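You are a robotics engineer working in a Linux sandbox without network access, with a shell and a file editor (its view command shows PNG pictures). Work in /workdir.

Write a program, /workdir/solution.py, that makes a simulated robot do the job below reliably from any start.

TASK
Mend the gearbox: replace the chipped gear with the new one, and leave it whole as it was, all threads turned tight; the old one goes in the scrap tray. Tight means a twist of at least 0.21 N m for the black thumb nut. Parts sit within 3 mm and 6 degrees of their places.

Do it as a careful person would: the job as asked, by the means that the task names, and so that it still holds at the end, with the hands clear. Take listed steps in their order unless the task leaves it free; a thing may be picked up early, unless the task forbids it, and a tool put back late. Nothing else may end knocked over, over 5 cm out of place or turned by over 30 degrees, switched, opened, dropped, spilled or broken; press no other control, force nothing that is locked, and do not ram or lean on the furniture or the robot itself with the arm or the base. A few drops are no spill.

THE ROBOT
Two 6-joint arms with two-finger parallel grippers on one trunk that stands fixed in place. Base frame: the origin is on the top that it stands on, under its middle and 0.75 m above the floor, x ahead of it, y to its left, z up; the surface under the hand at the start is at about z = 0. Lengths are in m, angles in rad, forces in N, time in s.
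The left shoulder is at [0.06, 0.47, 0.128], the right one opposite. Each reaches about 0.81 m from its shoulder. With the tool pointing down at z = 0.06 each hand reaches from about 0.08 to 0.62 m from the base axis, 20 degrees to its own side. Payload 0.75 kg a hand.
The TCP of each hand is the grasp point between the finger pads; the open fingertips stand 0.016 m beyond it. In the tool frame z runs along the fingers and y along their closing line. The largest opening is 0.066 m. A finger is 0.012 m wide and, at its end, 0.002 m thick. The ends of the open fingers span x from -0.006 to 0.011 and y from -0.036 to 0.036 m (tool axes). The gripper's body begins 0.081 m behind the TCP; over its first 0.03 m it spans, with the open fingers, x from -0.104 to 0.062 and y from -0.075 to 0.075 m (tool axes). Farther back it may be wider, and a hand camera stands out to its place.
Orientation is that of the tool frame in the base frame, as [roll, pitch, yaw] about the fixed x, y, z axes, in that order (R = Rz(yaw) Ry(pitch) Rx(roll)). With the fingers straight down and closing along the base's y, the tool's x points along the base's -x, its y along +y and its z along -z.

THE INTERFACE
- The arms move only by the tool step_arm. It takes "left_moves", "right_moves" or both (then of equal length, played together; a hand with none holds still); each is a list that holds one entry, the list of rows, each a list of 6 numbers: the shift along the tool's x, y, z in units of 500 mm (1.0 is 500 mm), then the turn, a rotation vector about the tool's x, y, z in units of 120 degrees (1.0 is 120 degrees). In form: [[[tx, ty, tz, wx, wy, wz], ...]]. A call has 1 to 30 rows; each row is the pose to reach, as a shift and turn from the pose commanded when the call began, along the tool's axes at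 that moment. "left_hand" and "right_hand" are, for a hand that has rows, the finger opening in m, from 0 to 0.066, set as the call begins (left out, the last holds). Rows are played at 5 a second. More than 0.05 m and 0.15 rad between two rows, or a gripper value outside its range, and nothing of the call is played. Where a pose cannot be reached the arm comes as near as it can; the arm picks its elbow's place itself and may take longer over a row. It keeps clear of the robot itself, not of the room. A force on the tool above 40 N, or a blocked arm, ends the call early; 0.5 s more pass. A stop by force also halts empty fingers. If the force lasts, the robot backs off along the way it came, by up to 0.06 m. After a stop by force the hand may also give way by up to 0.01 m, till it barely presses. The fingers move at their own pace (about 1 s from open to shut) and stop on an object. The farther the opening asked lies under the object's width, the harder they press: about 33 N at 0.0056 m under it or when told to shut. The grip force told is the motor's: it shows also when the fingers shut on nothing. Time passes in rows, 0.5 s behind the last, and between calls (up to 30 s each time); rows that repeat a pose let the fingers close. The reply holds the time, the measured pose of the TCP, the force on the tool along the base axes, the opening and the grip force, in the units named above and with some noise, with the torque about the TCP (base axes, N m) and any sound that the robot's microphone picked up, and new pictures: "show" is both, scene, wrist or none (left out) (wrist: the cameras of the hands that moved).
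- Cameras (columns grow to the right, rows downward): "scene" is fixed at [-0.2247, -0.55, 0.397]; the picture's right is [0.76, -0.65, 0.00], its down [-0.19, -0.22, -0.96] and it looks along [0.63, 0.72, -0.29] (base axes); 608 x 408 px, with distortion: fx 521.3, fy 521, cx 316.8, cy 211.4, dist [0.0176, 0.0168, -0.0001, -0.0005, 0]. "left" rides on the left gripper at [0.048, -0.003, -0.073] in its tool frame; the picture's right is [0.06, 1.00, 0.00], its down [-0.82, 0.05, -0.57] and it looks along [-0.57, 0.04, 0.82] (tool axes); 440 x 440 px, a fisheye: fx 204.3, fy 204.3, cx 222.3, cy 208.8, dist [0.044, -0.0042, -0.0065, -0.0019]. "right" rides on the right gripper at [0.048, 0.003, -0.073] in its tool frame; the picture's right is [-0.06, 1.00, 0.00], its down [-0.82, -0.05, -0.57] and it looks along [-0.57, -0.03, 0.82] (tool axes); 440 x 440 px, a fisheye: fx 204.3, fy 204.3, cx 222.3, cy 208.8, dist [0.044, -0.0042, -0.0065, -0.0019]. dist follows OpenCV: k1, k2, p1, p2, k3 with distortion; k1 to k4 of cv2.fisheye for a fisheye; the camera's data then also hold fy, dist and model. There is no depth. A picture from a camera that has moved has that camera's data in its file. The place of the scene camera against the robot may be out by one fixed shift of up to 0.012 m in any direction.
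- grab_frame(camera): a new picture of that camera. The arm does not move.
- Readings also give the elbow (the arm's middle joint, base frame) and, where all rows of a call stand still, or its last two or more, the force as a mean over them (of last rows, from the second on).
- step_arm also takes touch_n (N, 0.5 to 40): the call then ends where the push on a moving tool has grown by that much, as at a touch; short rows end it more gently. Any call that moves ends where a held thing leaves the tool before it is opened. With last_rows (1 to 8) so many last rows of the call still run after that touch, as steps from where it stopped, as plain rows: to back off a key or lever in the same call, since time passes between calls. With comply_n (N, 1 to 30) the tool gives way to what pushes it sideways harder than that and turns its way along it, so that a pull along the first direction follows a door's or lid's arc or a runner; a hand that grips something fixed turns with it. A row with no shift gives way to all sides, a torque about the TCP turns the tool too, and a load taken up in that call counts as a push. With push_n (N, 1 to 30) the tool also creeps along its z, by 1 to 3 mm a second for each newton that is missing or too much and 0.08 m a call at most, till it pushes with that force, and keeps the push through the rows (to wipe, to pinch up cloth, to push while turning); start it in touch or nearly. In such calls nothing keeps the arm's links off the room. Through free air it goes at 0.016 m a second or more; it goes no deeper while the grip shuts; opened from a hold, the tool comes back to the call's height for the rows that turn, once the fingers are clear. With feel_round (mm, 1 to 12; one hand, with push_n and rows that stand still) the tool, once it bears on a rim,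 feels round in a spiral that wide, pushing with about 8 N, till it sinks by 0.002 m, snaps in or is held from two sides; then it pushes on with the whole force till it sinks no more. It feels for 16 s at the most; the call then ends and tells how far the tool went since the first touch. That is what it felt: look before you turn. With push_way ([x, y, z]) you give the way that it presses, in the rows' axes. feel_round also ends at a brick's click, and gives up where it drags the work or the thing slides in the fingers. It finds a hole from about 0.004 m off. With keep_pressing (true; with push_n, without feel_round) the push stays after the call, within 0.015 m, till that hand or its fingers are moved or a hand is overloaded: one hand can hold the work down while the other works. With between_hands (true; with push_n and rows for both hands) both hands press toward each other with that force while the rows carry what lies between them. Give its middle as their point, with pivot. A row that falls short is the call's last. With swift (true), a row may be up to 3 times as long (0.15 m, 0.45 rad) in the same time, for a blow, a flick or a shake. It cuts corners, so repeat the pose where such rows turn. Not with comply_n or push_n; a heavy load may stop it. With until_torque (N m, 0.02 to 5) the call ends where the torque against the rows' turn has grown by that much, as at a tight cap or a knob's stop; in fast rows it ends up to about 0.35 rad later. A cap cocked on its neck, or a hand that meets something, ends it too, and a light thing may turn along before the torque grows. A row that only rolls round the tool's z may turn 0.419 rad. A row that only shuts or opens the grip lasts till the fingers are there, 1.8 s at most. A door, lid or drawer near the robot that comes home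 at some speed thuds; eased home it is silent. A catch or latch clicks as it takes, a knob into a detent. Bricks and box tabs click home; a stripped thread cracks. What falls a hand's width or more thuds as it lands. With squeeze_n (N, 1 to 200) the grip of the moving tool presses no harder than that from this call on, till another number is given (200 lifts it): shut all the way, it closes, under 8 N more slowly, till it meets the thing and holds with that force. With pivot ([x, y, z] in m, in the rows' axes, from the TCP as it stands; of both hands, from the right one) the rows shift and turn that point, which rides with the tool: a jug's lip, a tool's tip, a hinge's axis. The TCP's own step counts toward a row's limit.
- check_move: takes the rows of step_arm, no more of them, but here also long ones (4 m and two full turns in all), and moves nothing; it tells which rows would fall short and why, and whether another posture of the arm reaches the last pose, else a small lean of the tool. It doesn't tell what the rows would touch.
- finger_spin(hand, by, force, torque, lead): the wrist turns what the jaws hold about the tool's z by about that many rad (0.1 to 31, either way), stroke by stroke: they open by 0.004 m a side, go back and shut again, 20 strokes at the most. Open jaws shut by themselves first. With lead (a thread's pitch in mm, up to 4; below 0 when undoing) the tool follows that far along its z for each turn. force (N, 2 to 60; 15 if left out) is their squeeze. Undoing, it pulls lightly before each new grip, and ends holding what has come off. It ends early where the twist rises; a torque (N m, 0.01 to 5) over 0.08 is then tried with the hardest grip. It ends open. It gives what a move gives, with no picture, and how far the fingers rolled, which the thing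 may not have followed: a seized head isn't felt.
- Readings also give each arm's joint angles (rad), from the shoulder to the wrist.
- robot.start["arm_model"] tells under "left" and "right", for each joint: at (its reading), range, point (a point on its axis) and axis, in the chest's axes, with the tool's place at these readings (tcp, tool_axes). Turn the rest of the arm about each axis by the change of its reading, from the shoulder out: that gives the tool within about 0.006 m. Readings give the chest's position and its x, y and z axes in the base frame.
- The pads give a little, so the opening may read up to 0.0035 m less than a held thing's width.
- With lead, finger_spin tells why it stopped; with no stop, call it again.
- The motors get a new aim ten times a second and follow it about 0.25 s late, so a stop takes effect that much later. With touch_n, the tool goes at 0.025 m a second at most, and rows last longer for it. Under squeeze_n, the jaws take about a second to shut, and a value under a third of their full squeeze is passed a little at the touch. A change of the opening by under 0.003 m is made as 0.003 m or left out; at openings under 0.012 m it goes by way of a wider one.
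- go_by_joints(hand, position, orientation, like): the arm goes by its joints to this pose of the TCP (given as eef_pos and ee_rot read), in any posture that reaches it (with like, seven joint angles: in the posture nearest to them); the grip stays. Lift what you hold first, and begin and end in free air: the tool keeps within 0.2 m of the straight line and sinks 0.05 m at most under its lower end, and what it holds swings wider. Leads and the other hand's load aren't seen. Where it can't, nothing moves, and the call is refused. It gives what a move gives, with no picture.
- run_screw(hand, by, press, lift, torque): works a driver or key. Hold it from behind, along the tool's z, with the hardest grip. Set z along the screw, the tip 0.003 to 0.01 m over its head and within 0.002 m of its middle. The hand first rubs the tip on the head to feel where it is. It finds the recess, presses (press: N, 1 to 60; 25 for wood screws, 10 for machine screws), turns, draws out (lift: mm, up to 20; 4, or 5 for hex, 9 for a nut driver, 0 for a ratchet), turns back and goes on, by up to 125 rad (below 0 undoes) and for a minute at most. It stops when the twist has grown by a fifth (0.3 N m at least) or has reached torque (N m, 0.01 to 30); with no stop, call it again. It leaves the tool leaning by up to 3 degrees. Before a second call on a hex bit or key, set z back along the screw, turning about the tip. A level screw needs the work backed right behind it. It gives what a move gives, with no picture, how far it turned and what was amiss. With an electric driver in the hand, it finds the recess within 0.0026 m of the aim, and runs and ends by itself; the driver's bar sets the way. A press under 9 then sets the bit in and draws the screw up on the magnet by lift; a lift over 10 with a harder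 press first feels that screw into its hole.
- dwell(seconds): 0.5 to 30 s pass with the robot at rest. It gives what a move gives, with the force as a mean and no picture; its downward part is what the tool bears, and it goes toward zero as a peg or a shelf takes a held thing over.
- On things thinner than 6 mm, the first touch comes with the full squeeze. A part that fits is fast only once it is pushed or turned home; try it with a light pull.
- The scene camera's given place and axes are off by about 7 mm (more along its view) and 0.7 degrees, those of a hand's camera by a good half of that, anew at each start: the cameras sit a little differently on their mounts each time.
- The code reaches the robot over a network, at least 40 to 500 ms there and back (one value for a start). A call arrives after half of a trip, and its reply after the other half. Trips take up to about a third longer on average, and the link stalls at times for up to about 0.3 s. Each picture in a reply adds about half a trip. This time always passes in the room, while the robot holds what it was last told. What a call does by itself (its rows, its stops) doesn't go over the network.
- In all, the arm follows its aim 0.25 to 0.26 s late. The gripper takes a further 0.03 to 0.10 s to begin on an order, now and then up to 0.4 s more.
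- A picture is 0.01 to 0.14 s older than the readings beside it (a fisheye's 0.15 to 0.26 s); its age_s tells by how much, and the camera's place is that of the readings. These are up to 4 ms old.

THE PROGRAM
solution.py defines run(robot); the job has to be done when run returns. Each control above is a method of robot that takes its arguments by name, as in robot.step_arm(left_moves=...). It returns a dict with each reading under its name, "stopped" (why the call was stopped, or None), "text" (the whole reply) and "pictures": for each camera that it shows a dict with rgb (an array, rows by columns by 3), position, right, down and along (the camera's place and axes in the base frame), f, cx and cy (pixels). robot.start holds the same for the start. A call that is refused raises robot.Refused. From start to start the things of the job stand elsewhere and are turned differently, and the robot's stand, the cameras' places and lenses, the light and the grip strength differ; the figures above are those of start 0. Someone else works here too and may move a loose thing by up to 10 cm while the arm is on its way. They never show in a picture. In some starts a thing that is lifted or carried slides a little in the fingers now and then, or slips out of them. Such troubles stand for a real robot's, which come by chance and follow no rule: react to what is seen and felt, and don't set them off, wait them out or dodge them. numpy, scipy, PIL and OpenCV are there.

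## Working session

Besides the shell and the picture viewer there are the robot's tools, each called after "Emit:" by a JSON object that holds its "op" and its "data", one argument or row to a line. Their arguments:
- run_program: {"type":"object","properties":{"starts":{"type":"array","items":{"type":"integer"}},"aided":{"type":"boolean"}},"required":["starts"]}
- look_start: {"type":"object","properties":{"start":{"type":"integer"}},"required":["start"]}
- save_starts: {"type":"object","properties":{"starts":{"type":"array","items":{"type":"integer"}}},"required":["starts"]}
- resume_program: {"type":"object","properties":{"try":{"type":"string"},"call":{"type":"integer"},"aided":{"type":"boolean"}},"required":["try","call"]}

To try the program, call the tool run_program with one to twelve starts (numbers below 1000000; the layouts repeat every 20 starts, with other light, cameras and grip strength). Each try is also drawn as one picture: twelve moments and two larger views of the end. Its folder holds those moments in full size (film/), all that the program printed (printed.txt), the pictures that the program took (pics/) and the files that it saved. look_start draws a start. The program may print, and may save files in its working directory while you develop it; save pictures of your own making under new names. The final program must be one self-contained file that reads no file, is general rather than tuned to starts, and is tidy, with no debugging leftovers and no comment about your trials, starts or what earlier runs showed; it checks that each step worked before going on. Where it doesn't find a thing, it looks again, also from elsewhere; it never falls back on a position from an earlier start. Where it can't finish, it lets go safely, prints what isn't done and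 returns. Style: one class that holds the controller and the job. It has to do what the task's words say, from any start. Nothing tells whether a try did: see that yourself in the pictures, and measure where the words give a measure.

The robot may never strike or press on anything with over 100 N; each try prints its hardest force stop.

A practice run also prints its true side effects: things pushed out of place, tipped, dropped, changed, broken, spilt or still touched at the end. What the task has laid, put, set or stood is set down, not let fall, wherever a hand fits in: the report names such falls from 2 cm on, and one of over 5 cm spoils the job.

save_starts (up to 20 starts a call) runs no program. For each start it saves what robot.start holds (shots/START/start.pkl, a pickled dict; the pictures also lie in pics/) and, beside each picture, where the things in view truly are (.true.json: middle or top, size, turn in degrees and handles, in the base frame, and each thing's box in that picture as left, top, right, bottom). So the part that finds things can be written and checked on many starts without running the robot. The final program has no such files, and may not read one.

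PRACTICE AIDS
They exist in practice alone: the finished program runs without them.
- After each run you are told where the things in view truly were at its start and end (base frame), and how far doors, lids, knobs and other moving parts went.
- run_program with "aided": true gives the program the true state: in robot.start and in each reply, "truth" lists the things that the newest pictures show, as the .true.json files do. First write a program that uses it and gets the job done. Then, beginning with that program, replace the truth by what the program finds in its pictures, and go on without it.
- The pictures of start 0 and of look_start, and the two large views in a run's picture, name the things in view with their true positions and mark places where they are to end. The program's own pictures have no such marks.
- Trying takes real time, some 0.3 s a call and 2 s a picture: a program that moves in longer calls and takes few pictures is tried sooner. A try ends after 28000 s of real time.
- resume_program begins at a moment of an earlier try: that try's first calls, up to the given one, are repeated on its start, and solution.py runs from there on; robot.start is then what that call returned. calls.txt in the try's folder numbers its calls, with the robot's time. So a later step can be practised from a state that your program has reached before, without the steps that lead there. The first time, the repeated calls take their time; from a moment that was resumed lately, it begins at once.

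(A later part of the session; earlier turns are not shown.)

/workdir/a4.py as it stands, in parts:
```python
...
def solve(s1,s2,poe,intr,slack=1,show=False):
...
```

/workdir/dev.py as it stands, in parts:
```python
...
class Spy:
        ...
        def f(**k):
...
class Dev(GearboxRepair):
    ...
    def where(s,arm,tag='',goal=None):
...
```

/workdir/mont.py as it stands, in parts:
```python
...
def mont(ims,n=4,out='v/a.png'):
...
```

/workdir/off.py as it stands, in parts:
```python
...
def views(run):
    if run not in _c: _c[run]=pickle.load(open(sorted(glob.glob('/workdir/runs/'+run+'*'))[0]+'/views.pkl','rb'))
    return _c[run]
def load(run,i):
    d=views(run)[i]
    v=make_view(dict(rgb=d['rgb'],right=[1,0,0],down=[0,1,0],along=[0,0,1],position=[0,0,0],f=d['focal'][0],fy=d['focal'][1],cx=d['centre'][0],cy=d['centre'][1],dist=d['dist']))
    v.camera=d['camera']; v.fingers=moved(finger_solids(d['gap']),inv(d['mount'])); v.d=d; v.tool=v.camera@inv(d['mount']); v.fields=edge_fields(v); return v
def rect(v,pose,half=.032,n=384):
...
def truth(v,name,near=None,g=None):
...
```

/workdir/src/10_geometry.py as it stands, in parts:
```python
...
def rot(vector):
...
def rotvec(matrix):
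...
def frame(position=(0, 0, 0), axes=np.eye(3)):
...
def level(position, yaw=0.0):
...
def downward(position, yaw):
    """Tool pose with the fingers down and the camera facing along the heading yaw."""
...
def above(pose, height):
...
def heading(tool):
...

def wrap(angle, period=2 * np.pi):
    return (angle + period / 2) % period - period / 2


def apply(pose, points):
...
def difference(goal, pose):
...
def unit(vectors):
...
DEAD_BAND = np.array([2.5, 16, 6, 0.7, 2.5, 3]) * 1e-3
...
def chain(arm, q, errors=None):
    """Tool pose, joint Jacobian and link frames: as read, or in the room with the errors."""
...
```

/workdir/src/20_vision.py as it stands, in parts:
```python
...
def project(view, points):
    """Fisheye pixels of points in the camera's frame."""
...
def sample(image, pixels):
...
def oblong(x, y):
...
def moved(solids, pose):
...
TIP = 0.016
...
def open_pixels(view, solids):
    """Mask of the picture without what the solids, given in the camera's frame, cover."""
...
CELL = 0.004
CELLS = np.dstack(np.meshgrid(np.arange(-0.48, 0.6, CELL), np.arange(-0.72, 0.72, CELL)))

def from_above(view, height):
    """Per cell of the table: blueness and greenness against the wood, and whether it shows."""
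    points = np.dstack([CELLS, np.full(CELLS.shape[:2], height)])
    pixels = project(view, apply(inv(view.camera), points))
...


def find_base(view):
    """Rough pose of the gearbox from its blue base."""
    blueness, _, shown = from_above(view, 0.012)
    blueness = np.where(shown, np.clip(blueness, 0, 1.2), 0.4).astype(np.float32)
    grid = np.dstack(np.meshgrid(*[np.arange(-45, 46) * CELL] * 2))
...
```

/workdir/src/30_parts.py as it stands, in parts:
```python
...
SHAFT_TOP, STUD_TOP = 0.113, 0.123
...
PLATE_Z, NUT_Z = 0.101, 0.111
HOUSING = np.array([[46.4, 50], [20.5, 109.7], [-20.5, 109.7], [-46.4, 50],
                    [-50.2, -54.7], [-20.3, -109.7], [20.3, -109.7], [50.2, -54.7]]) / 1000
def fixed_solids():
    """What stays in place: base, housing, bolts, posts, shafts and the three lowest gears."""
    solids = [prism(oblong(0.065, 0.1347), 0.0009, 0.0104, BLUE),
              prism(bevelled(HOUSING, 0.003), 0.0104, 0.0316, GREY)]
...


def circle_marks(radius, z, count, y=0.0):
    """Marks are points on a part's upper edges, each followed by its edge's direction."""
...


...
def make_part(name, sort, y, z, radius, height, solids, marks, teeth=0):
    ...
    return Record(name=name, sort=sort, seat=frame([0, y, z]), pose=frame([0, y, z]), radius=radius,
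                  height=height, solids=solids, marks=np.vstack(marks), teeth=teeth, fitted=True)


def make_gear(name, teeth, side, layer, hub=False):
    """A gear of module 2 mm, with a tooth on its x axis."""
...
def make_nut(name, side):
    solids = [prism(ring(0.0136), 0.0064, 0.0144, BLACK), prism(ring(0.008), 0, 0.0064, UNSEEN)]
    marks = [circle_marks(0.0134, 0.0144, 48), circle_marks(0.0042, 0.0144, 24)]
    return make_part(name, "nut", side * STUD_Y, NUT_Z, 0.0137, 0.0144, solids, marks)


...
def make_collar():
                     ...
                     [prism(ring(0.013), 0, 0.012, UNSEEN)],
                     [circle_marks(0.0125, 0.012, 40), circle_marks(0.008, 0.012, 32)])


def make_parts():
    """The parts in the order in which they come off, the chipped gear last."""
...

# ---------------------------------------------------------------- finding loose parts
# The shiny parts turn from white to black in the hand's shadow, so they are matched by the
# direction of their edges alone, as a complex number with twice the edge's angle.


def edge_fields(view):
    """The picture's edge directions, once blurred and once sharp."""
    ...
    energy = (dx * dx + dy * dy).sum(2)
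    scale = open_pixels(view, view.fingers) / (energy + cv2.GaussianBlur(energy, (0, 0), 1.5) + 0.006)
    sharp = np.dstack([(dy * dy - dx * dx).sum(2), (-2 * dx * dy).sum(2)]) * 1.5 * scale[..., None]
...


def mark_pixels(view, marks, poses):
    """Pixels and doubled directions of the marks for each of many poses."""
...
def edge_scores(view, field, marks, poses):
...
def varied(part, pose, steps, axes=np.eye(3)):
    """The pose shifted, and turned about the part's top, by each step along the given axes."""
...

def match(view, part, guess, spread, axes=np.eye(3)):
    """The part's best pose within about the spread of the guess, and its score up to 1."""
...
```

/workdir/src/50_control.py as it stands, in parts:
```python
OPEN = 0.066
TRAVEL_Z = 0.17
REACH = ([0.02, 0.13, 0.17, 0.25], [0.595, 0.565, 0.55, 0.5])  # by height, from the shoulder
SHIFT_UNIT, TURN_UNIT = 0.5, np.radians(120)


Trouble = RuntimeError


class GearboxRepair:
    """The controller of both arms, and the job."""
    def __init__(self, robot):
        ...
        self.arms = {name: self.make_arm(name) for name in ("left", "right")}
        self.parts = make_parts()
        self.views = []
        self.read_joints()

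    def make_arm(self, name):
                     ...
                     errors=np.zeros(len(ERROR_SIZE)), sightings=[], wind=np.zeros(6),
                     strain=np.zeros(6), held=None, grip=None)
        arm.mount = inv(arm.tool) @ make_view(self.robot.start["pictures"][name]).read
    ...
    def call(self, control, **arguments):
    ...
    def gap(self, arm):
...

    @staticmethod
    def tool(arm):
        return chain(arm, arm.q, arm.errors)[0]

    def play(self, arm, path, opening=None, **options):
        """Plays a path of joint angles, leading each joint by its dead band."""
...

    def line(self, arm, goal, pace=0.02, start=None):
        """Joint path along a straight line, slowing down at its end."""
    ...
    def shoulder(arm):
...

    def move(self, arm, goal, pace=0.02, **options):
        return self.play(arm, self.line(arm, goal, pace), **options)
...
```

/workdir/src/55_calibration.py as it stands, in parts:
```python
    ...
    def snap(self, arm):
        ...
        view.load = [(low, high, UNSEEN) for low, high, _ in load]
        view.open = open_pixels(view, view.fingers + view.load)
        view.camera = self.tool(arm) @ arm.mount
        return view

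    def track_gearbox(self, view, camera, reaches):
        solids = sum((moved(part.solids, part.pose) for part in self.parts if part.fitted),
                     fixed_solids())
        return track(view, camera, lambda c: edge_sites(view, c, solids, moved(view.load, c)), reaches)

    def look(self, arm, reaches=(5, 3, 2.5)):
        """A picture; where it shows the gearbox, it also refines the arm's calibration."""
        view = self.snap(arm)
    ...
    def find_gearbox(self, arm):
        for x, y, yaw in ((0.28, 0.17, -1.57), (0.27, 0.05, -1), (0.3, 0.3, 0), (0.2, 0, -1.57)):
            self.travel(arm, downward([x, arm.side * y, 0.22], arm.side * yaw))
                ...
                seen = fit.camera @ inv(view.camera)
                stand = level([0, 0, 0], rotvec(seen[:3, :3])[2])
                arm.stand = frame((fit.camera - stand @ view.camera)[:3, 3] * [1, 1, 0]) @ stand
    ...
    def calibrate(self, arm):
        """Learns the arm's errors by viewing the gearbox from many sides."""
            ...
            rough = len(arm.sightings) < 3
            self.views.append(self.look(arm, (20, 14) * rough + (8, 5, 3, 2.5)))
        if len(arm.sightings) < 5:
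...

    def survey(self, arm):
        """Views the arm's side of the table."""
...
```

View /workdir/v/a.png

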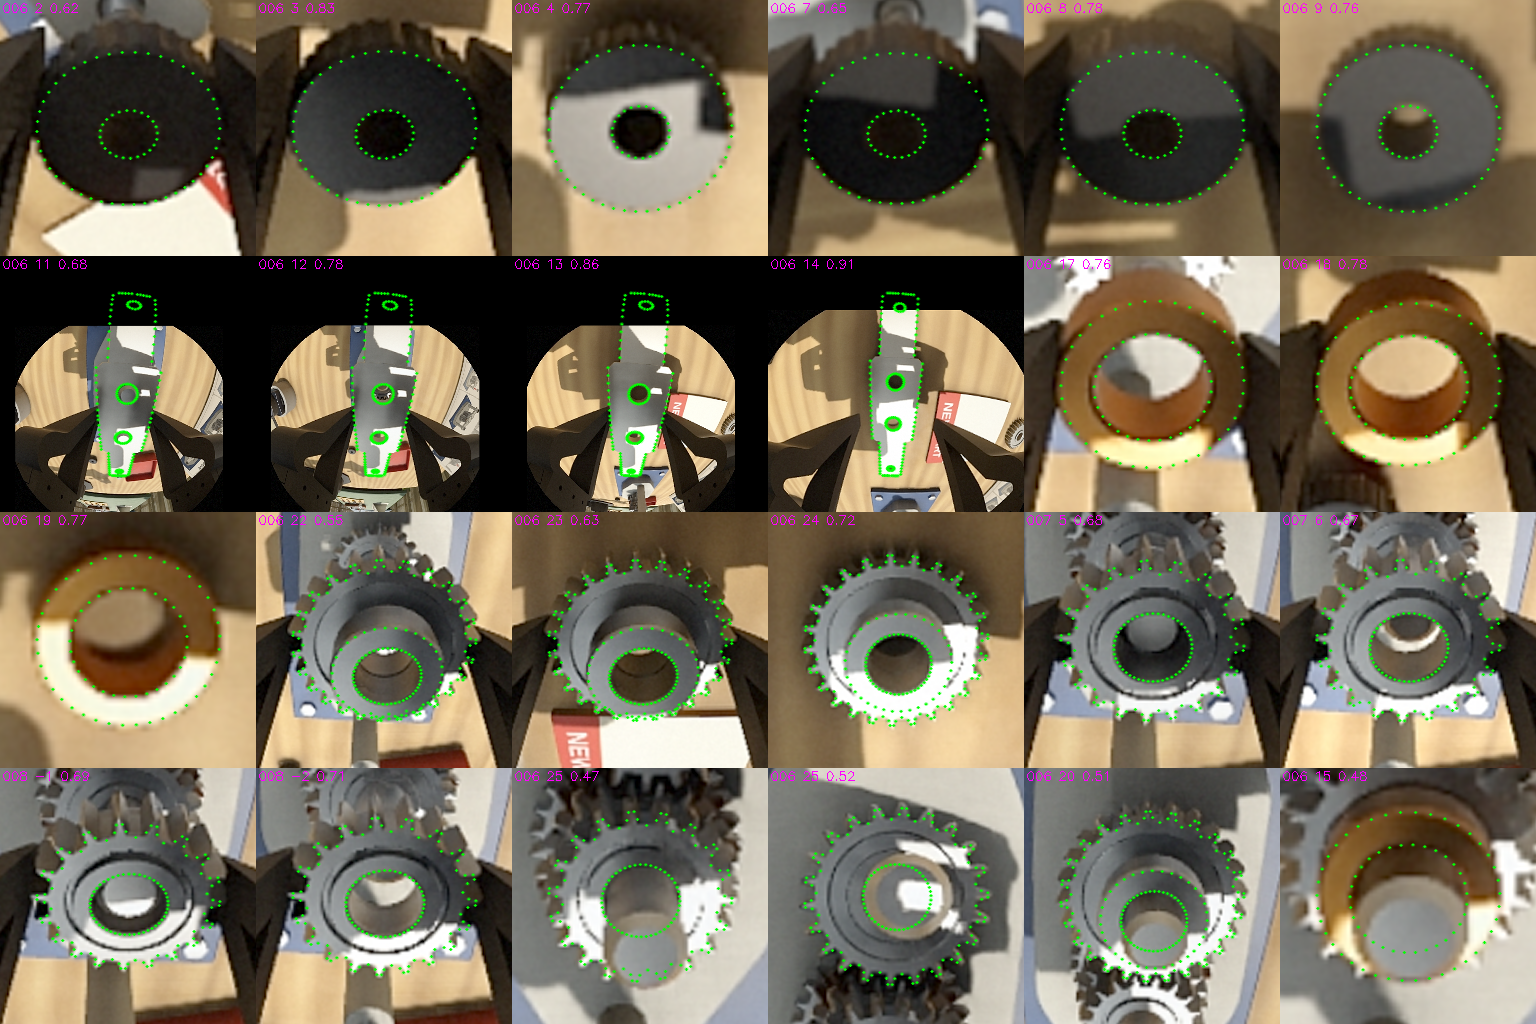

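```bash
cd /workdir
python3 - <<'EOF'
p='/workdir/src/10_geometry.py'; s=open(p).read()
s=s.replace('''def wrap(''','''def yaw_of(pose):
    return np.arctan2(pose[1, 0] - pose[0, 1], pose[0, 0] + pose[1, 1])


def wrap(''')
open(p,'w').write(s)

p='/workdir/src/20_vision.py'; s=open(p).read()
old=s[s.index('def from_above'):s.index('def find_base')]
s=s.replace(old,'''def from_above(view, height, hidden_by=()):
    """Per cell: blueness and greenness against the wood, and how steeply it is seen, if at all."""
    points = np.dstack([CELLS, np.full(CELLS.shape[:2], height)])
    pixels = project(view, apply(inv(view.camera), points))
    mask = open_pixels(view, view.fingers + view.load + moved(hidden_by, inv(view.camera)))
    steepness = unit(view.camera[:3, 3] - points)[..., 2]
    steepness *= (sample(mask, pixels) > 0) & (steepness > 0.5)
    cues = sample(view.cues, pixels)[..., ::2]
    shown = cues[steepness > 0]
    cues -= np.median(shown[shown[:, 0] <= np.percentile(shown[:, 0], 70)], axis=0)
    return cues[..., 0], cues[..., 1], steepness


def looks_wooden(blueness, greenness):
    return (blueness > -0.45) & (blueness < 0.3) & (np.abs(greenness) < 0.11)


def at_cells(chart, points):
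    column, row = np.moveaxis(np.rint((points - CELLS[0, 0]) / CELL).astype(int), -1, 0)
    return chart[row.clip(0, chart.shape[0] - 1), column.clip(0, chart.shape[1] - 1)]


def disc(centre, radius):
    return norm(CELLS - centre[:2], axis=2) < radius


def distances(blocked):
    return CELL * cv2.distanceTransform((~blocked).astype(np.uint8), cv2.DIST_L2, 5)


def opened(mask, size):
    kernel = np.ones((2 * int(size / CELL / 2) + 1,) * 2)
    return cv2.morphologyEx(mask.astype(np.uint8), cv2.MORPH_OPEN, kernel) > 0


def find_tray(view):
    """Pose of the red tray with its long side along y, or None unless it shows whole."""
    blueness, greenness, steepness = from_above(view, 0.026)
    red = opened((greenness < -0.2) & (blueness < 0.35) & (steepness > 0), 0.012)
    for outline in cv2.findContours(red.astype(np.uint8), cv2.RETR_EXTERNAL, cv2.CHAIN_APPROX_NONE)[0]:
        centre, sides, angle = cv2.minAreaRect(outline)
        if np.abs(np.sort(sides) * CELL - [0.112, 0.142]).max() < 0.018:
            return level([*(CELLS[0, 0] + np.array(centre) * CELL), 0.004],
                         np.radians(angle + 90 * (sides[0] > sides[1])))
    return None


''').replace("""    blueness, _, shown = from_above(view, 0.012)
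    blueness = np.where(shown,""","""    blueness, _, steepness = from_above(view, 0.012)
    blueness = np.where(steepness > 0,""")
open(p,'w').write(s)

p='/workdir/src/30_parts.py'; s=open(p).read()
s=s.replace("circle_marks(0.0134, 0.0144, 48), circle_marks(0.0042, 0.0144, 24)","circle_marks(0.01315, 0.0144, 48), circle_marks(0.0041, 0.0144, 24)")
s=s.replace("circle_marks(0.0125, 0.012, 40), circle_marks(0.008, 0.012, 32)","circle_marks(0.0124, 0.012, 40), circle_marks(0.008, 0.012, 32)")
s=s.replace("scale = open_pixels(view, view.fingers) / (","scale = view.open / (")
s=s.replace('''# ---------------------------------------------------------------- finding loose parts''','''def footprint(part):
    """Discs (x, y, radius) that cover the part in its own frame."""
    spots = np.linspace(-0.092, 0.092, 9) if part.sort == "plate" else [0]
    return np.array([[0, y, part.radius] for y in spots])


def cells_under(part, margin):
    return np.any([disc(apply(part.pose, [x, y, 0]), radius + margin)
                   for x, y, radius in footprint(part)], axis=0)


# ---------------------------------------------------------------- finding loose parts''')
s=s[:s.index('def match(')]+'''def climb(view, part, guess, spread, axes, random):
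    """Narrows a cloud of poses down on the best one, first in the blurred field."""
    mean, scatter = np.zeros(6), np.diag(spread)
    for field in view.fields:
        for _ in range(8):
            steps = mean + random.normal(size=(300, len(scatter))) @ scatter
            scores = edge_scores(view, field, part.marks, varied(part, guess, steps, axes))
            best = steps[np.argsort(0.004 * ((steps / spread) ** 2).sum(1) - scores)[:30]]
            mean, scatter = best.mean(0), (best - mean) / np.sqrt(30)
        scatter = np.diag(np.minimum(spread, [0.0007] * 3 + [0.04, 0.04, 0.03]))
    pose = varied(part, guess, mean[None], axes)
    shown = sample(view.open, mark_pixels(view, part.marks, pose)[0]).mean()
    return Record(pose=pose[0], score=edge_scores(view, field, part.marks, pose)[0] / max(shown, 0.6))


def match(view, part, guess, *spreads, axes=np.eye(3)):
    """The part's pose near the guess and its score. A wider spread must score clearly better."""
    random, options = np.random.default_rng(0), []
    pitch = 2 * np.pi / part.teeth if part.teeth else 0
    for rank, spread in enumerate(spreads):
        spread = np.r_[spread, 0.03 if part.sort == "plate" else pitch / 4 + 1e-6]
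        for share in (0, 0.25, 0.5, -0.25):
            found = climb(view, part, guess @ level([0, 0, 0], share * pitch), spread, axes, random)
            options.append((found.score - 0.06 * rank, found))
    return max(options, key=lambda option: option[0])[1]


def scan(view, part, allowed):
    """The likeliest poses of a part that lies on one of the allowed cells."""
    blueness, greenness, steepness = from_above(view, part.height)
    odd = cv2.blur(1.0 - looks_wooden(blueness, greenness), (7, 7))
    spots = CELLS[allowed & (steepness > 0.68) & (odd > (0.7 if part.sort == "plate" else 0.2))]
    if part.sort == "plate":
        shapes = [level([0, 0, 0], yaw) for yaw in np.arange(0, np.pi, 0.04)]
    else:
        shapes = [level([x, y, 0]) for x, y in oblong(CELL / 4, CELL / 4)]
    if not len(spots):
        return []
    places = np.array([frame([*spot, floor_at(spot) + 0.002]) for spot in spots])
    poses = (places[:, None] @ np.array(shapes)).reshape(-1, 4, 4)
    scores, found = edge_scores(view, view.fields[0], part.marks[::2], poses), []
    for _ in range(3):
        pose = poses[scores.argmax()]
        scores[norm(poses[:, :2, 3] - pose[:2, 3], axis=1) < 0.012] = -1
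        found.append(match(view, part, pose, LYING_ASKEW))
    return found


'''
s=s.replace('''def edge_fields(view):''','''# Spreads of a pose: shifts along x, y, z and turns about x, y.
LYING = [0.004, 0.004, 0.0008, 0.005, 0.005]
LYING_ASKEW = [0.004, 0.004, 0.004, 0.13, 0.13]
SEATED = [0.0008, 0.0008, 0.0008, 0.01, 0.01]
HELD = [0.0015, 0.0006, 0.0007, 0.012, 0.015]
HELD_ASKEW = [0.005, 0.001, 0.004, 0.03, 0.2]


def edge_fields(view):''').replace("edge's angle.\n\n\n# Spreads","edge's angle.\n\n# Spreads")
s=s.replace('''def circle_marks(''','''def floor_at(spot):
    """Height of the housing, the base or the table at a spot."""
    if cv2.pointPolygonTest(HOUSING.astype(np.float32), (float(spot[0]), float(spot[1])), False) > 0:
        return 0.0316
    return 0.0104 if (np.abs(spot) < BASE).all() else 0.0


def circle_marks(''').replace("HOUSING = np","BASE = (0.065, 0.1347)\nHOUSING = np").replace("oblong(0.065, 0.1347)","oblong(*BASE)")
open(p,'w').write(s)

p='/workdir/src/50_control.py'; s=open(p).read()
s=s.replace("Trouble = RuntimeError\n\n\n","")
s=s.replace("        self.views = []\n","""        self.new_gear = make_gear("new gear", 25, -1, 1)
        self.new_gear.fitted, self.new_gear.pose = False, None
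        self.fixed_gear = make_gear("fixed gear", 19, 1, 1)
        self.parts = self.stack + [self.new_gear, self.fixed_gear]
        self.bare, self.seen = np.zeros((2, *CELLS.shape[:2]))
        self.active = self.arms["left"]
        self.base = self.tall = self.tray = self.relay = None
""").replace("self.parts = make_parts()","self.stack = make_parts()")
old=s[s.index('    def play('):s.index('    def line(')]
s=s.replace(old,'''    def step(self, arm, rows, opening=None, **options):
        """Plays rows in m and rad along the tool's axes; tells whether they ran to their end."""
        rows = np.asarray(rows) / np.repeat([SHIFT_UNIT, TURN_UNIT], 3)
        options[arm.name + "_moves"] = [rows.tolist()]
        if opening is not None:
            options[arm.name + "_hand"] = float(min(opening, OPEN))
        start = arm.q
        stopped = self.call("step_arm", **options)["stopped"]
        wind = np.where(np.abs(arm.q - start) > 0.003, np.sign(arm.q - start) * DEAD_BAND, arm.wind)
        arm.wind = np.zeros(6) if stopped else wind
        if arm.held and ("left the tool" in str(stopped) or not self.grips(arm, arm.held)):
            part, arm.held = arm.held, None
            part.pose = self.tool(arm) @ arm.grip
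            raise RuntimeError(f"the {part.name} slipped out of the fingers")
        return not stopped

    def play(self, arm, path, **options):
        """Plays a path of joint angles, leading each joint by its dead band."""
        for begin in range(0, len(path), 30):
            start, rows = arm.q, []
            origin, wind, aim = inv(chain(arm, start + arm.wind)[0]), arm.wind, start
            for q in path[begin:begin + 30]:
                moves = np.abs(q - aim) > 0.0004 + 0.1 * DEAD_BAND
                wind = np.where(moves, np.sign(q - aim) * DEAD_BAND, wind)
                aim = np.where(moves, q, aim)
                rows.append(difference(origin @ chain(arm, aim + wind)[0], np.eye(4)))
            if not self.step(arm, rows, **options):
                return False
            followed = (arm.q - start) * np.sign(wind) > 0.003
            arm.wind = np.where(followed, wind, np.clip(aim + wind - arm.q, -DEAD_BAND, DEAD_BAND))
        return True

''')
s=s.replace('''    @staticmethod
    def tool(arm):''','''    def grips(self, arm, part):
        return -0.005 < self.gap(arm) - 2 * part.radius < 0.002

    @staticmethod
    def tool(arm):''').replace("strain=np.zeros(6), held=None","held=None")
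s=s[:s.index('    def move(')]+'''    def reach(self, arm, pose):
        """How far a tool pose lies beyond the arm's reach; negative if within."""
        return norm((pose[:3, 3] - self.shoulder(arm))[:2]) - np.interp(pose[2, 3], *REACH)

    def move(self, arm, goal, pace=0.02, **options):
        return self.play(arm, self.line(arm, goal, pace), **options)

    def travel(self, arm, goal, **options):
        """Goes to the goal, if it is far then over the top, with the other arm out of the way."""
        if arm is not self.active:
            self.rest(self.active)
            self.active = arm
        for pace in (0.025, 0.012, 0.006):
            pose, path, stops = self.tool(arm), [], [goal]
            if norm((goal - pose)[:2, 3]) > 0.03 or abs(wrap(heading(goal) - heading(pose))) > 0.3:
                stops[:0] = [above(end, TRAVEL_Z - end[2, 3]) for end in (pose, goal)
                             if end[2, 3] < TRAVEL_Z - 0.012]
            for stop in stops:
                inward = unit((self.shoulder(arm) - stop[:3, 3]) * [1, 1, 0])
                stop = frame(inward * max(0, self.reach(arm, stop))) @ stop
                path += self.line(arm, stop, pace, path[-1] if path else None)
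            if self.play(arm, path, **options) and norm((self.tool(arm) - stop)[:3, 3]) < 0.02:
                return
        raise RuntimeError(f"the {arm.name} arm is held up on its way")

    def rest(self, arm):
        self.travel(arm, arm.stand @ downward([0.26, arm.side * 0.45, 0.25], -arm.side * 0.5))

    def trim(self, arm, goal, point, within, turn_within=0.03, tries=5):
        """Brings a point of the tool onto its goal sideways with the easy-going wrist alone."""
        for _ in range(tries):
            pose, jacobian, _ = chain(arm, arm.q, arm.errors)
            miss = np.r_[(apply(goal, point) - apply(pose, point))[:2], difference(goal, pose)[5]]
            if norm(miss[:2]) < within and abs(miss[2]) < turn_within:
                return
            jacobian[:3] += np.cross(jacobian[3:].T, pose[:3, :3] @ point).T
            step = np.linalg.solve(jacobian[[0, 1, 5], 3:], miss)
            self.play(arm, [arm.q + np.r_[0, 0, 0, np.clip(0.8 * step, -0.03, 0.03)]])

    def rise(self, arm, z):
        """Draws the tool straight up to a height, at a pace that a snag can stop."""
        pose = self.tool(arm)
        for _ in range(3):
            if self.tool(arm)[2, 3] > z - 0.008:
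                return
            self.move(arm, above(pose, z - pose[2, 3]), 0.005)
        raise RuntimeError(f"the {arm.name} hand does not come free")

    def press(self, arm, force, turns, **options):
        """Presses straight down for as many rows as there are turns about the vertical."""
        down = -self.tool(arm)[2, :3]
        self.step(arm, [[0, 0, 0, *(down * turn)] for turn in turns], push_n=force,
                  push_way=down.tolist(), **options)

    def set_fingers(self, arm, opening, **options):
        self.step(arm, np.zeros((1, 6)), opening, **options)

'''
s=s.replace("SHIFT_UNIT, TURN_UNIT =","SWING = 1.9  # how far the wrist is rolled either way\nGRIP_POINT = np.array([0.003, 0, TIP + 0.003])  # where a held part's frame lies in the tool's\nSHIFT_UNIT, TURN_UNIT =")
open(p,'w').write(s)

p='/workdir/src/55_calibration.py'; s=open(p).read()
s=s.replace("Trouble","RuntimeError").replace("view.open = open_pixels(view, view.fingers + view.load)","view.open = open_pixels(view, view.fingers)\n        view.fields = edge_fields(view)")
s=s.replace('''    def track_gearbox(self, view, camera, reaches):
        solids = sum((moved(part.solids, part.pose) for part in self.parts if part.fitted),
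                     fixed_solids())
''','''    def gearbox(self):
        return sum((moved(part.solids, part.seat) for part in self.parts if part.fitted), fixed_solids())

    def track_gearbox(self, view, camera, reaches):
        solids = self.gearbox()
''')
s=s.replace('''"""A picture; where it shows the gearbox, it also refines the arm's calibration."""''','''"""A picture, which also updates the arm's calibration and the chart of the table."""''')
s=s.replace('''            view.camera = self.tool(arm) @ arm.mount
        return view

    @static''','''            view.camera = self.tool(arm) @ arm.mount
        blueness, greenness, steepness = from_above(view, 0.004, self.gearbox())
        weight = steepness ** 4
        self.bare += (looks_wooden(blueness, greenness) - self.bare) * weight / (self.seen + weight + 1e-9)
        self.seen = np.minimum(self.seen + weight, 0.8)
        return view

    @static''')
s=s.replace("((0.28, 0.17, -1.57), (0.27, 0.05, -1)","((0.28, 0.12, -1.57), (0.27, 0.02, -1)").replace("rotvec(seen[:3, :3])[2]","yaw_of(seen)")
s=s.replace("self.views.append(self.look(arm, (20, 14) * rough + (8, 5, 3, 2.5)))","self.look(arm, (20, 14) * rough + (8, 5, 3, 2.5))")
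s=s[:s.index('    def survey')]+'''    def survey(self, arm, yaw=np.pi / 2):
        """Pictures of the arm's side of the table."""
        views = []
        for x, y in ((0.17, 0.12), (0.36, 0.12), (0.37, 0.27), (0.22, 0.27), (0.37, 0.43)):
            goal = arm.stand @ downward([x, arm.side * y, 0.18], -arm.side * yaw)
            goal[0, 3] = min(goal[0, 3], 0.07)
            self.travel(arm, goal, opening=OPEN)
            views.append(self.look(arm))
        return views

'''
open(p,'w').write(s)
EOF
sed -i '/^PAD_X/d' src/20_vision.py
cat > src/60_planning.py <<'EOF'
    # ------------------------------------------------------------ room on the table

    def chart_tall_things(self):
        """Notes what the hand's body must keep off: big things, the gearbox, mast and shoulders."""
        left, right = (self.shoulder(self.arms[name]) * [1, 1, 0] for name in ("left", "right"))
        self.base = level((left + right) / 2, np.arctan2(*((left - right)[:2] * [-1, 1])))
        self.base = self.base @ frame([-self.active.points[0, 0], 0, 0])
        tall = opened((self.bare < 0.5) & (np.abs(CELLS) > np.add(BASE, 0.01)).any(2), 0.15)
        tall |= (np.abs(CELLS) < [0.025, 0.108]).all(2) | disc(self.base[:, 3], 0.04)
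        self.tall = distances(tall | disc(left, 0.08) | disc(right, 0.08))

    def low_things(self, part):
        """Each cell's distance from the nearest thing on the table but the given part."""
        blocked = cv2.medianBlur((self.bare < 0.5).astype(np.uint8), 3) > 0
        if part.pose[2, 3] < 0.04:
            blocked &= ~cells_under(part, 0.01)
        for other in self.parts:
            if other is not part and other.pose is not None:
                blocked |= cells_under(other, 0.002)
        for arm in self.arms.values():
            blocked |= disc(self.shoulder(arm), 0.125)
        return distances(blocked)

    def best_headings(self, arm, part, spots, yaws):
        """For each spot, the heading that leaves the hand most room there, and that room."""
        finger = min(OPEN / 2, part.radius + 0.008) + 0.006
        low = [[y, x, radius] for x, y, radius in footprint(part)] + [[0, finger, 0.01], [0, -finger, 0.01]]
        body = np.c_[oblong(0.033, 0.025) + [0.024, 0], np.full(4, 0.05)]
        charts = ((self.low_things(part), np.array(low)), (self.tall, body))
        bearings = np.array([self.bearing(arm, np.r_[spot, 0]) for spot in spots])
        rooms, merits = [], []
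        for yaw in yaws:
            gaps = np.hstack([at_cells(chart, spots[:, None] + discs[:, :2] @ rot([0, 0, -yaw])[:2, :2])
                              - discs[:, 2] for chart, discs in charts])
            swing = np.abs(wrap(yaw - bearings))
            rooms.append(gaps.min(1) - (swing > SWING - 0.15))
            merits.append(-(np.minimum(gaps - 0.025, 0) ** 2).sum(1) - (swing > SWING - 0.15)
                          - 2e-5 * abs(wrap(yaw + arm.side * np.pi / 2)))
        best = np.argmax(merits, axis=0)
        return np.array(yaws)[best], np.array(rooms)[best, np.arange(len(spots))]

    def free_spot(self, part, *arms):
        """A roomy spot near the gearbox for all the given arms, and the first one's heading."""
        spots = CELLS[::2, ::2][self.bare[::2, ::2] > 0.5]
        x, y, _ = apply(inv(self.base), np.c_[spots, np.zeros(len(spots))]).T
        spans = np.array([norm(spots - self.shoulder(arm)[:2], axis=1) for arm in arms])
        usable = (x > 0.03) & (np.abs(y) < 0.54) & (spots[:, 0] < 0.22)
        usable &= (spans.min(0) > 0.2) & (spans.max(0) < 0.55)
        spots, span = spots[usable], spans.max(0)[usable]
        yaws, rooms = zip(*(self.best_headings(arm, part, spots, np.arange(-6, 6) * np.pi / 6) for arm in arms))
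        room = np.min(rooms, axis=0)
        if len(arms) == 1 and self.stack[-1].fitted:
            for kept_free in (self.relay, self.new_gear.pose[:2, 3]):
                room = np.minimum(room, norm(spots - kept_free, axis=1) - 0.045
                                  - footprint(part)[-1, 1:].sum())
        best = np.argmax(np.minimum(room, 0.022) - 0.02 * norm(spots, axis=1)
                         - 0.1 * np.maximum(span - 0.48, 0))
        if room[best] < -0.002:
            raise RuntimeError(f"there is no room to put the {part.name} down")
        return np.r_[spots[best], 0], yaws[0][best]

    def arm_for(self, *poses):
        """The arm that reaches all of these part poses best, or None if neither does."""
        strains = {}
        for name, arm in self.arms.items():
            tools = [frame([*pose[:2, 3], 0.15 if pose[2, 3] > 0.03 else 0.06]) for pose in poses]
            strain = max(self.reach(arm, tool) for tool in tools)
            if strain < 0 or len(poses) == 1:
                strains[name] = strain - 0.012 * (arm is self.active and strain < 0)
        return self.arms[min(strains, key=strains.get)] if strains else None

EOF
cat > src/65_finding.py <<'EOF'
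    # ------------------------------------------------------------ finding things

    def spot(self, part, views):
        """Takes the part's pose from the picture that shows it best, if any does."""
        allowed = (self.tall > 0) | (np.abs(CELLS) < BASE).all(2)
        for other in self.parts:
            if other is not part and other.pose is not None and other.pose[2, 3] < PLATE_Z:
                allowed &= ~cells_under(other, 0)
        found = [option for view in views for option in scan(view, part, allowed)]
        best = max(found, key=lambda option: option.score, default=None)
        if best is None or best.score < part.least_score:
            return False
        part.pose = best.pose
        return True

    def views_around(self, position):
        """Pictures of a place from one side after another, then of the whole table."""
        arm = self.arm_for(frame([*position[:2], 0]))
        for swing in (0, 1.4, -1.4):
            goal = downward([*position[:2], TRAVEL_Z], self.bearing(arm, position) + swing)
            while at_cells(self.tall, goal[:2, 3]) < 0.08 and abs(goal[0, 3]) > 0.07:
                goal[0, 3] *= 0.95
            self.travel(arm, goal, opening=OPEN)
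            yield [self.look(arm)]
        for yaw in (np.pi / 2, 0.3):
            for other in sorted(self.arms.values(), key=lambda each: each is not self.active):
                yield self.survey(other, yaw)

    def on_its_pin(self, part, view):
        """Whether the part sits on its shaft or stud, at its seat or caught higher up."""
        heights = np.arange(0, part.pin_top - part.seat[2, 3], 0.0025)
        best = max((match(view, part, above(part.seat, z), SEATED) for z in heights),
                   key=lambda option: option.score)
        if best.score > part.least_score:
            part.pose = best.pose
        return best.score > part.least_score

    def search(self, part):
        """Finds a part that is not where it was thought to be."""
        last = np.zeros(3) if part.pose is None else part.pose[:3, 3]
        near_pin = norm((last - part.seat[:3, 3])[:2]) < 0.015
        for views in self.views_around(last):
            if near_pin and self.on_its_pin(part, views[0]) or self.spot(part, views):
                return
        raise RuntimeError(f"the {part.name} is nowhere to be seen")

    def spot_tray(self, views):
        found = [(norm((pose - view.camera)[:3, 3]), pose) for view in views
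                 for pose in [find_tray(view)] if pose is not None]
        if found:
            self.tray = min(found, key=lambda option: option[0])[1]
        return bool(found)

    def search_tray(self):
        last = np.array([0, -0.25, 0]) if self.tray is None else self.tray[:3, 3]
        if not any(self.spot_tray(views) for views in self.views_around(last)):
            raise RuntimeError("the scrap tray is nowhere to be seen")

    def measure_grip(self, arm):
        """Sees how the held part really lies in the fingers; returns the picture."""
        view, tool, part = self.look(arm), self.tool(arm), arm.held
        found = match(view, part, tool @ arm.grip, HELD, HELD_ASKEW, axes=tool[:3, :3])
        if found.score < part.least_score:
            raise RuntimeError(f"the {part.name} does not show in the fingers")
        part.pose, arm.grip = found.pose, inv(tool) @ found.pose
        return view

EOF
cat > src/70_handling.py <<'EOF'
    # ------------------------------------------------------------ handling parts

    def foot(self, arm):
        """Height of the held part's underside."""
        return (self.tool(arm) @ arm.grip)[2, 3]

    def grasp_pose(self, arm, part):
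        position, own = part.pose[:3, 3], yaw_of(part.pose)
        if position[2] > 0.04:
            yaws = [-arm.side * np.pi / 2]
        elif part.sort == "plate":
            yaws = [own - np.pi / 2, own + np.pi / 2]
        else:
            yaws = np.arange(-36, 36) * np.pi / 36
        yaw = self.best_headings(arm, part, position[None, :2], yaws)[0][0]
        if part.teeth:
            period = (2 - part.teeth % 2) * np.pi / part.teeth  # a finger spans two teeth
            yaw += wrap(own + np.pi / part.teeth + np.pi / 2 - yaw, period)
        return part.pose @ downward([0, 0, 0], yaw - own) @ frame(-GRIP_POINT)

    def home_in(self, arm, part):
        """Hovers over a part until it is seen right under the fingers; returns the grasp pose."""
        spreads = [SEATED] if part.pose[2, 3] > 0.04 else [LYING, LYING_ASKEW]
        for _ in range(4):
            hover = self.grasp_pose(arm, part)
            self.travel(arm, hover @ frame([0, 0, -0.04]), opening=OPEN)
            found = match(self.look(arm), part, part.pose, *spreads)
            if found.score > part.least_score:
                part.pose = found.pose
            elif not part.fitted:
                break
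            goal = self.grasp_pose(arm, part)
            if norm((goal - hover)[:3, 3]) < 0.008 and abs(wrap(heading(goal) - heading(hover))) < 0.35:
                return goal
        raise RuntimeError(f"the {part.name} is not where it was")

    def lower_onto(self, arm, goal, opening):
        """Lowers the open fingers round a part."""
        self.move(arm, goal @ frame([0, 0, -0.02]), 0.006, opening=opening)
        self.trim(arm, goal @ frame([0, 0, -0.02]), GRIP_POINT, 0.002)
        for _ in range(3):
            if self.move(arm, goal @ frame([0, 0, -0.007]), 0.004):
                self.move(arm, above(goal, 0.0005), 0.003)
            self.trim(arm, goal, GRIP_POINT, 0.0012)
            miss = (self.tool(arm) - goal)[:3] @ np.r_[GRIP_POINT, 1]
            if norm(miss[:2]) < 0.002 and -0.0035 < miss[2] < 0.003:
                return
        if norm(miss) > 0.005:
            raise RuntimeError("the fingers do not get down round the part")

    def lift(self, arm, part):
        """Lifts the part that the fingers have shut on."""
        if not self.grips(arm, part):
            raise RuntimeError(f"the fingers missed the {part.name}")
        arm.held, arm.grip, part.fitted = part, inv(self.tool(arm)) @ part.pose, False
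        arm.grip[1, 3] = 0
        self.rise(arm, 0.16 if part.pose[2, 3] > 0.03 else 0.06)
        self.measure_grip(arm)

    def pick(self, arm, part):
        self.lower_onto(arm, self.home_in(arm, part), 2 * part.radius + 0.016)
        self.set_fingers(arm, 0, squeeze_n=200)
        self.lift(arm, part)

    def sink(self, arm, z, force):
        """Lets the held part down under a light push; tells whether it got to the height z."""
        for _ in range(6):
            before = self.foot(arm)
            self.press(arm, force, np.zeros(int(np.clip((before - z) / 0.002 + 4, 5, 30))))
            if self.foot(arm) < z + 0.002 or self.foot(arm) > before - 0.0007:
                break
        return self.foot(arm) < z + 0.002

    def let_go(self, arm):
        """Opens the fingers and backs off; returns a picture of the part that they held."""
        part, arm.held = arm.held, None
        part.pose = self.tool(arm) @ arm.grip
        self.step(arm, [[0, 0, -0.003, 0, 0, 0]] * 4, self.gap(arm) + 0.014)
        self.rise(arm, self.tool(arm)[2, 3] + 0.04)
        self.set_fingers(arm, OPEN)
        return self.look(arm)

    def put_down(self, arm, position, yaw):
        part, goal = arm.held, downward(position, yaw) @ frame(-arm.grip[:3, 3])
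        self.travel(arm, above(goal, 0.045))
        self.measure_grip(arm)
        lowest = min(low[:, 2].min() for low, _, _ in moved(part.solids, goal @ arm.grip))
        self.move(arm, above(goal, position[2] - lowest + 0.01), 0.005)
        self.sink(arm, position[2] - 0.001, 4)
        if self.foot(arm) > position[2] + 0.008:
            self.bare[disc(position, 0.04)] = 0
            raise RuntimeError(f"something lies where the {part.name} was to go")
        view = self.let_go(arm)
        guess = level([*part.pose[:2, 3], position[2]], yaw_of(part.pose))
        found = match(view, part, guess, LYING, LYING_ASKEW)
        if found.score < part.least_score:
            raise RuntimeError(f"the {part.name} does not lie where it was put")
        part.pose = found.pose

    def seat_pose(self, arm, view=None):
        """The tool pose that seats the held part: the plate in line, a gear in mesh."""
        part = arm.held
        yaw = -arm.side * np.pi / 2
        if part.sort == "nut":
            yaw = self.bearing(arm, part.seat[:3, 3]) + SWING - 0.1
        turn = yaw_of(downward([0, 0, 0], yaw) @ arm.grip)
        if part.sort == "plate":
            turn -= wrap(turn, np.pi)
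        for mate in self.parts:
            if part.teeth and mate.teeth and mate.fitted and mate.seat[2, 3] == part.seat[2, 3]:
                found = view and match(view, mate, mate.pose, SEATED)
                if found and found.score > mate.least_score:
                    mate.pose = found.pose
                way = np.sign(mate.seat[1, 3]) * np.pi / 2
                phase = way - (np.pi + mate.teeth * (way + yaw_of(mate.pose))) / part.teeth
                turn += wrap(phase - turn, 2 * np.pi / part.teeth)
        return part.seat @ level([0, 0, 0], turn) @ inv(arm.grip)

    def slip_on(self, arm):
        """Slips the held part over its shaft or stud and down to where it comes to rest."""
        part = arm.held
        seat, clear = part.seat[2, 3], part.pin_top - part.seat[2, 3]
        rest = seat + THREAD_LENGTH * (part.sort == "nut")
        self.travel(arm, above(self.seat_pose(arm), clear + 0.016))
        for attempt in range(4):
            goal = self.seat_pose(arm, self.measure_grip(arm))
            if arm.grip[2, 2] > -np.cos(0.14) or norm(arm.grip[:3, 3] - GRIP_POINT) > 0.007:
                raise RuntimeError(f"the {part.name} has slid in the fingers")
            self.move(arm, above(goal, clear + 0.008), 0.003)
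            self.trim(arm, goal, arm.grip[:3, 3], 0.0005, 0.004 if part.sort == "plate" else 0.015, 8)
            entered = self.sink(arm, max(rest, part.pin_top - 0.01), 3)
            if not entered and attempt:
                self.press(arm, 4, np.zeros(5), feel_round=3)
                entered = self.foot(arm) < part.pin_top - 0.003
            if entered and not self.sink(arm, rest, 6) and part.teeth:
                self.press(arm, 8, 3.5 / part.teeth * np.sin(np.linspace(0, 4 * np.pi, 29)))
                self.sink(arm, rest, 10)
            if self.foot(arm) < rest + 0.002:
                return
            self.rise(arm, goal[2, 3] + clear + 0.018)
        raise RuntimeError(f"the {part.name} does not go on")

    # ------------------------------------------------------------ the thumb nuts

    @staticmethod
    def wrist(arm):
        """The wrist's roll, growing in the way that tightens."""
        return arm.q[5] * np.sign(arm.axes[5] @ arm.tool[:3, 2])

    def roll(self, arm, angle, opening=None, pace=0.38, **options):
        """Sets the fingers, then rolls the wrist alone; returns how far it went."""
        count, start = int(abs(angle) / pace) + 1, self.wrist(arm)
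        rows = [[0, 0, 0, 0, 0, angle * k / count] for k in range(opening is None, count + 1)]
        self.step(arm, rows, opening, **options)
        return self.wrist(arm) - start

    def stroke(self, arm, nut, way, **options):
        """Takes a new grip on the nut and turns it as far as the wrist goes; 1 tightens."""
        self.roll(arm, -way * SWING - self.wrist(arm), 2 * nut.radius + 0.011)
        goal = downward(nut.seat[:3, 3] + [0, 0, TIP + 0.004], heading(self.tool(arm)))
        for _ in range(4):
            high = self.tool(arm)[2, 3] - goal[2, 3]
            if abs(high) > 0.0028:
                self.step(arm, [[0, 0, high, 0, 0, 0]])
        self.trim(arm, goal, np.zeros(3), 0.0012)
        turned = self.roll(arm, 2 * way * SWING, 0, **options)
        if not self.grips(arm, nut):
            raise RuntimeError(f"the fingers missed the {nut.name}")
        return abs(turned)

    def unscrew(self, arm, nut):
        self.lower_onto(arm, self.home_in(arm, nut) @ frame([GRIP_POINT[0], 0, 0]), 0.044)
        self.step(arm, [[0, 0, -0.003, 0, 0, 0]])
        turned, nut.fitted = 0, False
        for _ in range(24):
            turned += self.stroke(arm, nut, -1, squeeze_n=200)
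            if turned * THREAD_PITCH / (2 * np.pi) > THREAD_LENGTH + 0.0015:
                nut.pose, pose = above(nut.seat, THREAD_LENGTH), self.tool(arm)
                grip = inv(pose) @ nut.pose
                self.move(arm, above(pose, 0.006), 0.002)
                if self.tool(arm)[2, 3] > pose[2, 3] + 0.0025:
                    nut.pose = self.tool(arm) @ grip
                    return self.lift(arm, nut)
        raise RuntimeError(f"the {nut.name} does not come off")

    def tighten(self, arm, nut):
        pass

EOF
cat > src/80_job.py <<'EOF'
    # ------------------------------------------------------------ the job

    def get_ready(self):
        views = []
        for name in ("right", "left"):
            self.calibrate(self.arms[name])
            views += self.survey(self.arms[name])
        self.chart_tall_things()
        if not self.spot_tray(views):
            self.search_tray()
        if not self.spot(self.new_gear, views):
            self.search(self.new_gear)
        self.relay = self.free_spot(self.stack[-1], *self.arms.values())[0][:2]

    def fetch(self, part, destination):
        """Picks a part up with an arm that reaches its destination, handing it over if need be."""
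        arm = self.arm_for(part.pose, destination)
        if arm is None:
            giver, arm = self.arm_for(part.pose), self.arm_for(destination)
            if giver is not arm:
                self.pick(giver, part)
                self.put_down(giver, *self.free_spot(part, giver, arm))
        if destination is self.tray:
            self.search_tray()
        self.pick(arm, part)
        return arm

    def take_off(self, part):
        arm = self.arm_for(part.pose)
        if part.pose[2, 3] < 0.008:
            return
        if part.sort == "nut" and NUT_Z - 0.003 < part.pose[2, 3] < NUT_Z + THREAD_LENGTH - 0.001:
            self.unscrew(arm, part)
        else:
            self.pick(arm, part)
        self.put_down(arm, *self.free_spot(part, arm))

    def scrap(self, part):
        if (np.abs(apply(inv(self.tray), part.pose[:3, 3])) < [0.03, 0.045, 0.004]).all():
            return
        arm = self.fetch(part, self.tray)
        bearing = self.bearing(arm, self.tray[:3, 3])
        self.put_down(arm, self.tray[:3, 3], bearing + wrap(yaw_of(self.tray) - bearing, np.pi))

    def put_on(self, part):
        arm = self.fetch(part, part.seat)
        self.slip_on(arm)
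        if part.sort == "nut":
            self.tighten(arm, part)
        view = self.let_go(arm)
        found = match(view, part, level(part.seat[:3, 3], yaw_of(part.pose)), SEATED)
        if found.score > part.least_score:
            part.pose = found.pose
        part.fitted = True

    def recover(self, part):
        """After a mishap, gets the part to lie in a known place and the hand empty."""
        arm = self.active
        if arm.held:
            self.rise(arm, 0.16)
            self.put_down(arm, *self.free_spot(part, arm))
        else:
            self.set_fingers(arm, max(self.gap(arm), 2 * part.radius + 0.014), squeeze_n=200)
            self.rise(arm, 0.16)
            self.search(part)

    def steps(self):
        *others, chipped = self.stack
        return ([(self.take_off, part) for part in others] + [(self.scrap, chipped)]
                + [(self.put_on, part) for part in [self.new_gear] + others[::-1]])
EOF
python3 - <<'EOF'
p='/workdir/src/30_parts.py'; s=open(p).read()
s=s.replace("teeth=teeth, fitted=True)","teeth=teeth, fitted=True,\n                  pin_top=STUD_TOP if z >= PLATE_Z else SHAFT_TOP, least_score=0.36 if teeth else 0.45)")
s=s.replace("BASE = (","THREAD_PITCH, THREAD_LENGTH = 0.00125, 0.0072\nBASE = (")
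open(p,'w').write(s)
p='/workdir/off.py'; s=open(p).read()
s=s.replace("v.fields=edge_fields(v)","v.load=[]; v.open=open_pixels(v,v.fingers); v.fields=edge_fields(v)").replace("'/workdir/runs/'+run+'*'","'/workdir/runs/'+run+('' if 'start' in run else '*')")
open(p,'w').write(s)
EOF
sh build.sh; cat > a12.py <<'EOF'
from off import *
import sys
ims=[]; maps=[]
class Rb: pass
for st in (0,1,2,3,4,5,6,7,8,11,15,17):
    run=f'010_start{st}'; V=views(run); r=Rb(); r.start=pickle.load(open(f'shots/{st}/start.pkl','rb')); s=GearboxRepair(r)
    s.arms=pickle.load(open(glob.glob(f'runs/{run}/state*')[0],'rb'))['arms']; s.active=s.arms['left']; s.track_gearbox=lambda *a:Record(share=0)
    vs=[load(run,i) for i in range(len(V)) if not np.allclose(V[i]['stand'],np.eye(4))]
    for v in vs[:-3]: s.snap=lambda a:v; s.look(None)
    sv=[v for v in vs if v.d['arm']=='right'][-5:]+vs[-8:-3]; s.chart_tall_things(); t0=time.time()
    ok=s.spot_tray(sv); tt=[t for t in (truth(v,'scrap tray') for v in vs) if t][0]; tn=[t for t in (truth(v,'new gear') for v in vs) if t][0]
    al=(s.tall>0); F=[f for v in sv for f in scan(v,s.new_gear,al)]; good=[round(float(f.score),2) for f in F if norm(f.pose[:2,3]-tn['c'][:2])<.01]; bad=max(f.score for f in F if norm(f.pose[:2,3]-tn['c'][:2])>=.01)
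    b=max(F,key=lambda f:f.score); s.new_gear.pose=b.pose; f=match(vs[-1],s.new_gear,b.pose,LYING,LYING_ASKEW); c=apply(f.pose,[0,0,.0065])
    print(st,'base',(s.base[:2,3]+V[0]['g'][:2])*1e3,'tray',ok and ((s.tray[:2,3]-tt['c'][:2])*1e3,round(wrap(np.degrees(yaw_of(s.tray))-tt['yaw']-90,180))),'gear',sorted(good)[::-1][:3],round(float(bad),2),(apply(b.pose,[0,0,.0065])-tn['c'])*1e3,round(np.degrees(norm(b.pose[:2,2]))),'close',round(float(f.score),2),(c-tn['c'])*1e3,round(np.degrees(norm(f.pose[:2,2]))),round(time.time()-t0))
    s.new_gear.pose=f.pose; pos,yaw=s.free_spot(s.stack[-1],*s.arms.values()); s.relay=pos[:2]
    im=np.dstack([(s.bare*255).astype(np.uint8)]*3); im[s.tall==0]=(150,60,60); im[disc(pos,.027)]=(0,0,255)
    for k,p in enumerate(s.stack[:-1]):
        a=s.active=s.arm_for(p.pose); pos,yaw=s.free_spot(p,a); p.pose=level(pos,yaw+np.pi/2); p.fitted=False; im[cells_under(p,0)]=(0,160,0) if a.side>0 else (0,160,200)
        c=(pos[:2]-CELLS[0,0])/CELL; cv2.line(im,tuple(c.astype(int)),tuple((c+9*np.array([np.cos(yaw),np.sin(yaw)])).astype(int)),(255,0,255))
    maps.append(im[30:310,20:220][::-1])
mont(maps,6)
EOF
python3 a12.py | sed 's/  */ /g; s/array//g'
```

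```text
0 base [-2.1 0.1] tray (([-2.4, 3.4]), 0) gear [0.5] 0.95 [ -59.7 -621.8 3.8] 41 close 0.0 [ -59.7 -621.8 3.8] 41 13
1 base [-0.4 -0.9] tray (([0., 1.]), 0) gear [] 0.98 [ -86.7 -712.1 3. ] 45 close 0.0 [ -86.7 -712.1 3. ] 45 13
2 base [-3.9 -1.1] tray (([0.9, 1.7]), 0) gear [] 0.96 [297.4 -76.2 11.6] 38 close 0.0 [297.4 -76.2 11.6] 38 13
3 base [-8.2 0.2] tray (([0.8, 0.4]), 1) gear [] 0.99 [-42.2 -40.6 10.6] 40 close 0.14 [-38.9 -39.3 10.5] 40 12
4 base [ 6.3 -1. ] tray (([0.4, 1.3]), 0) gear [] 1.0 [ 40.7 -392.4 6.9] 39 close 0.0 [ 40.7 -392.4 6.9] 39 12
5 base [1.7 0.4] tray (([-1.7, -0.5]), 0) gear [] 0.98 [-485. -560.2 0.9] 41 close 0.0 [-485. -560.2 0.9] 41 12
6 base [-3.5 2.5] tray (([3.2, 6.4]), -2) gear [] 1.0 [-73.2 4.9 14.3] 39 close 0.12 [-74.7 0.9 14.4] 39 12
7 base [0.6 0.4] tray (([0.4, 0.9]), 1) gear [] 0.9 [ 3.9 -467. 1.7] 46 close 0.0 [ 3.9 -467. 1.7] 46 12
8 base [-1.7 -1.3] tray (([-0.8, 2.3]), 0) gear [] 0.94 [-354.5 261.8 4.1] 45 close 0.0 [-354.5 261.8 4.1] 45 13
11 base [ 3.3 -1.8] tray (([-1.5, 1.3]), 0) gear [] 0.98 [ 128. -125.2 -4.8] 41 close 0.83 [ 106.5 -145.8 4.2] 36 14
15 base [-6.7 -0.7] tray False gear [] 0.98 [121.9 95.8 6.7] 44 close 0.96 [109.2 72.3 -9.9] 43 13
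17 base [-3.6 2.2] tray (([0.2, 0. ]), 0) gear [] 0.97 [-146.3 -330. 7.6] 43 close 0.0 [-146.3 -330. 7.6] 43 13
```

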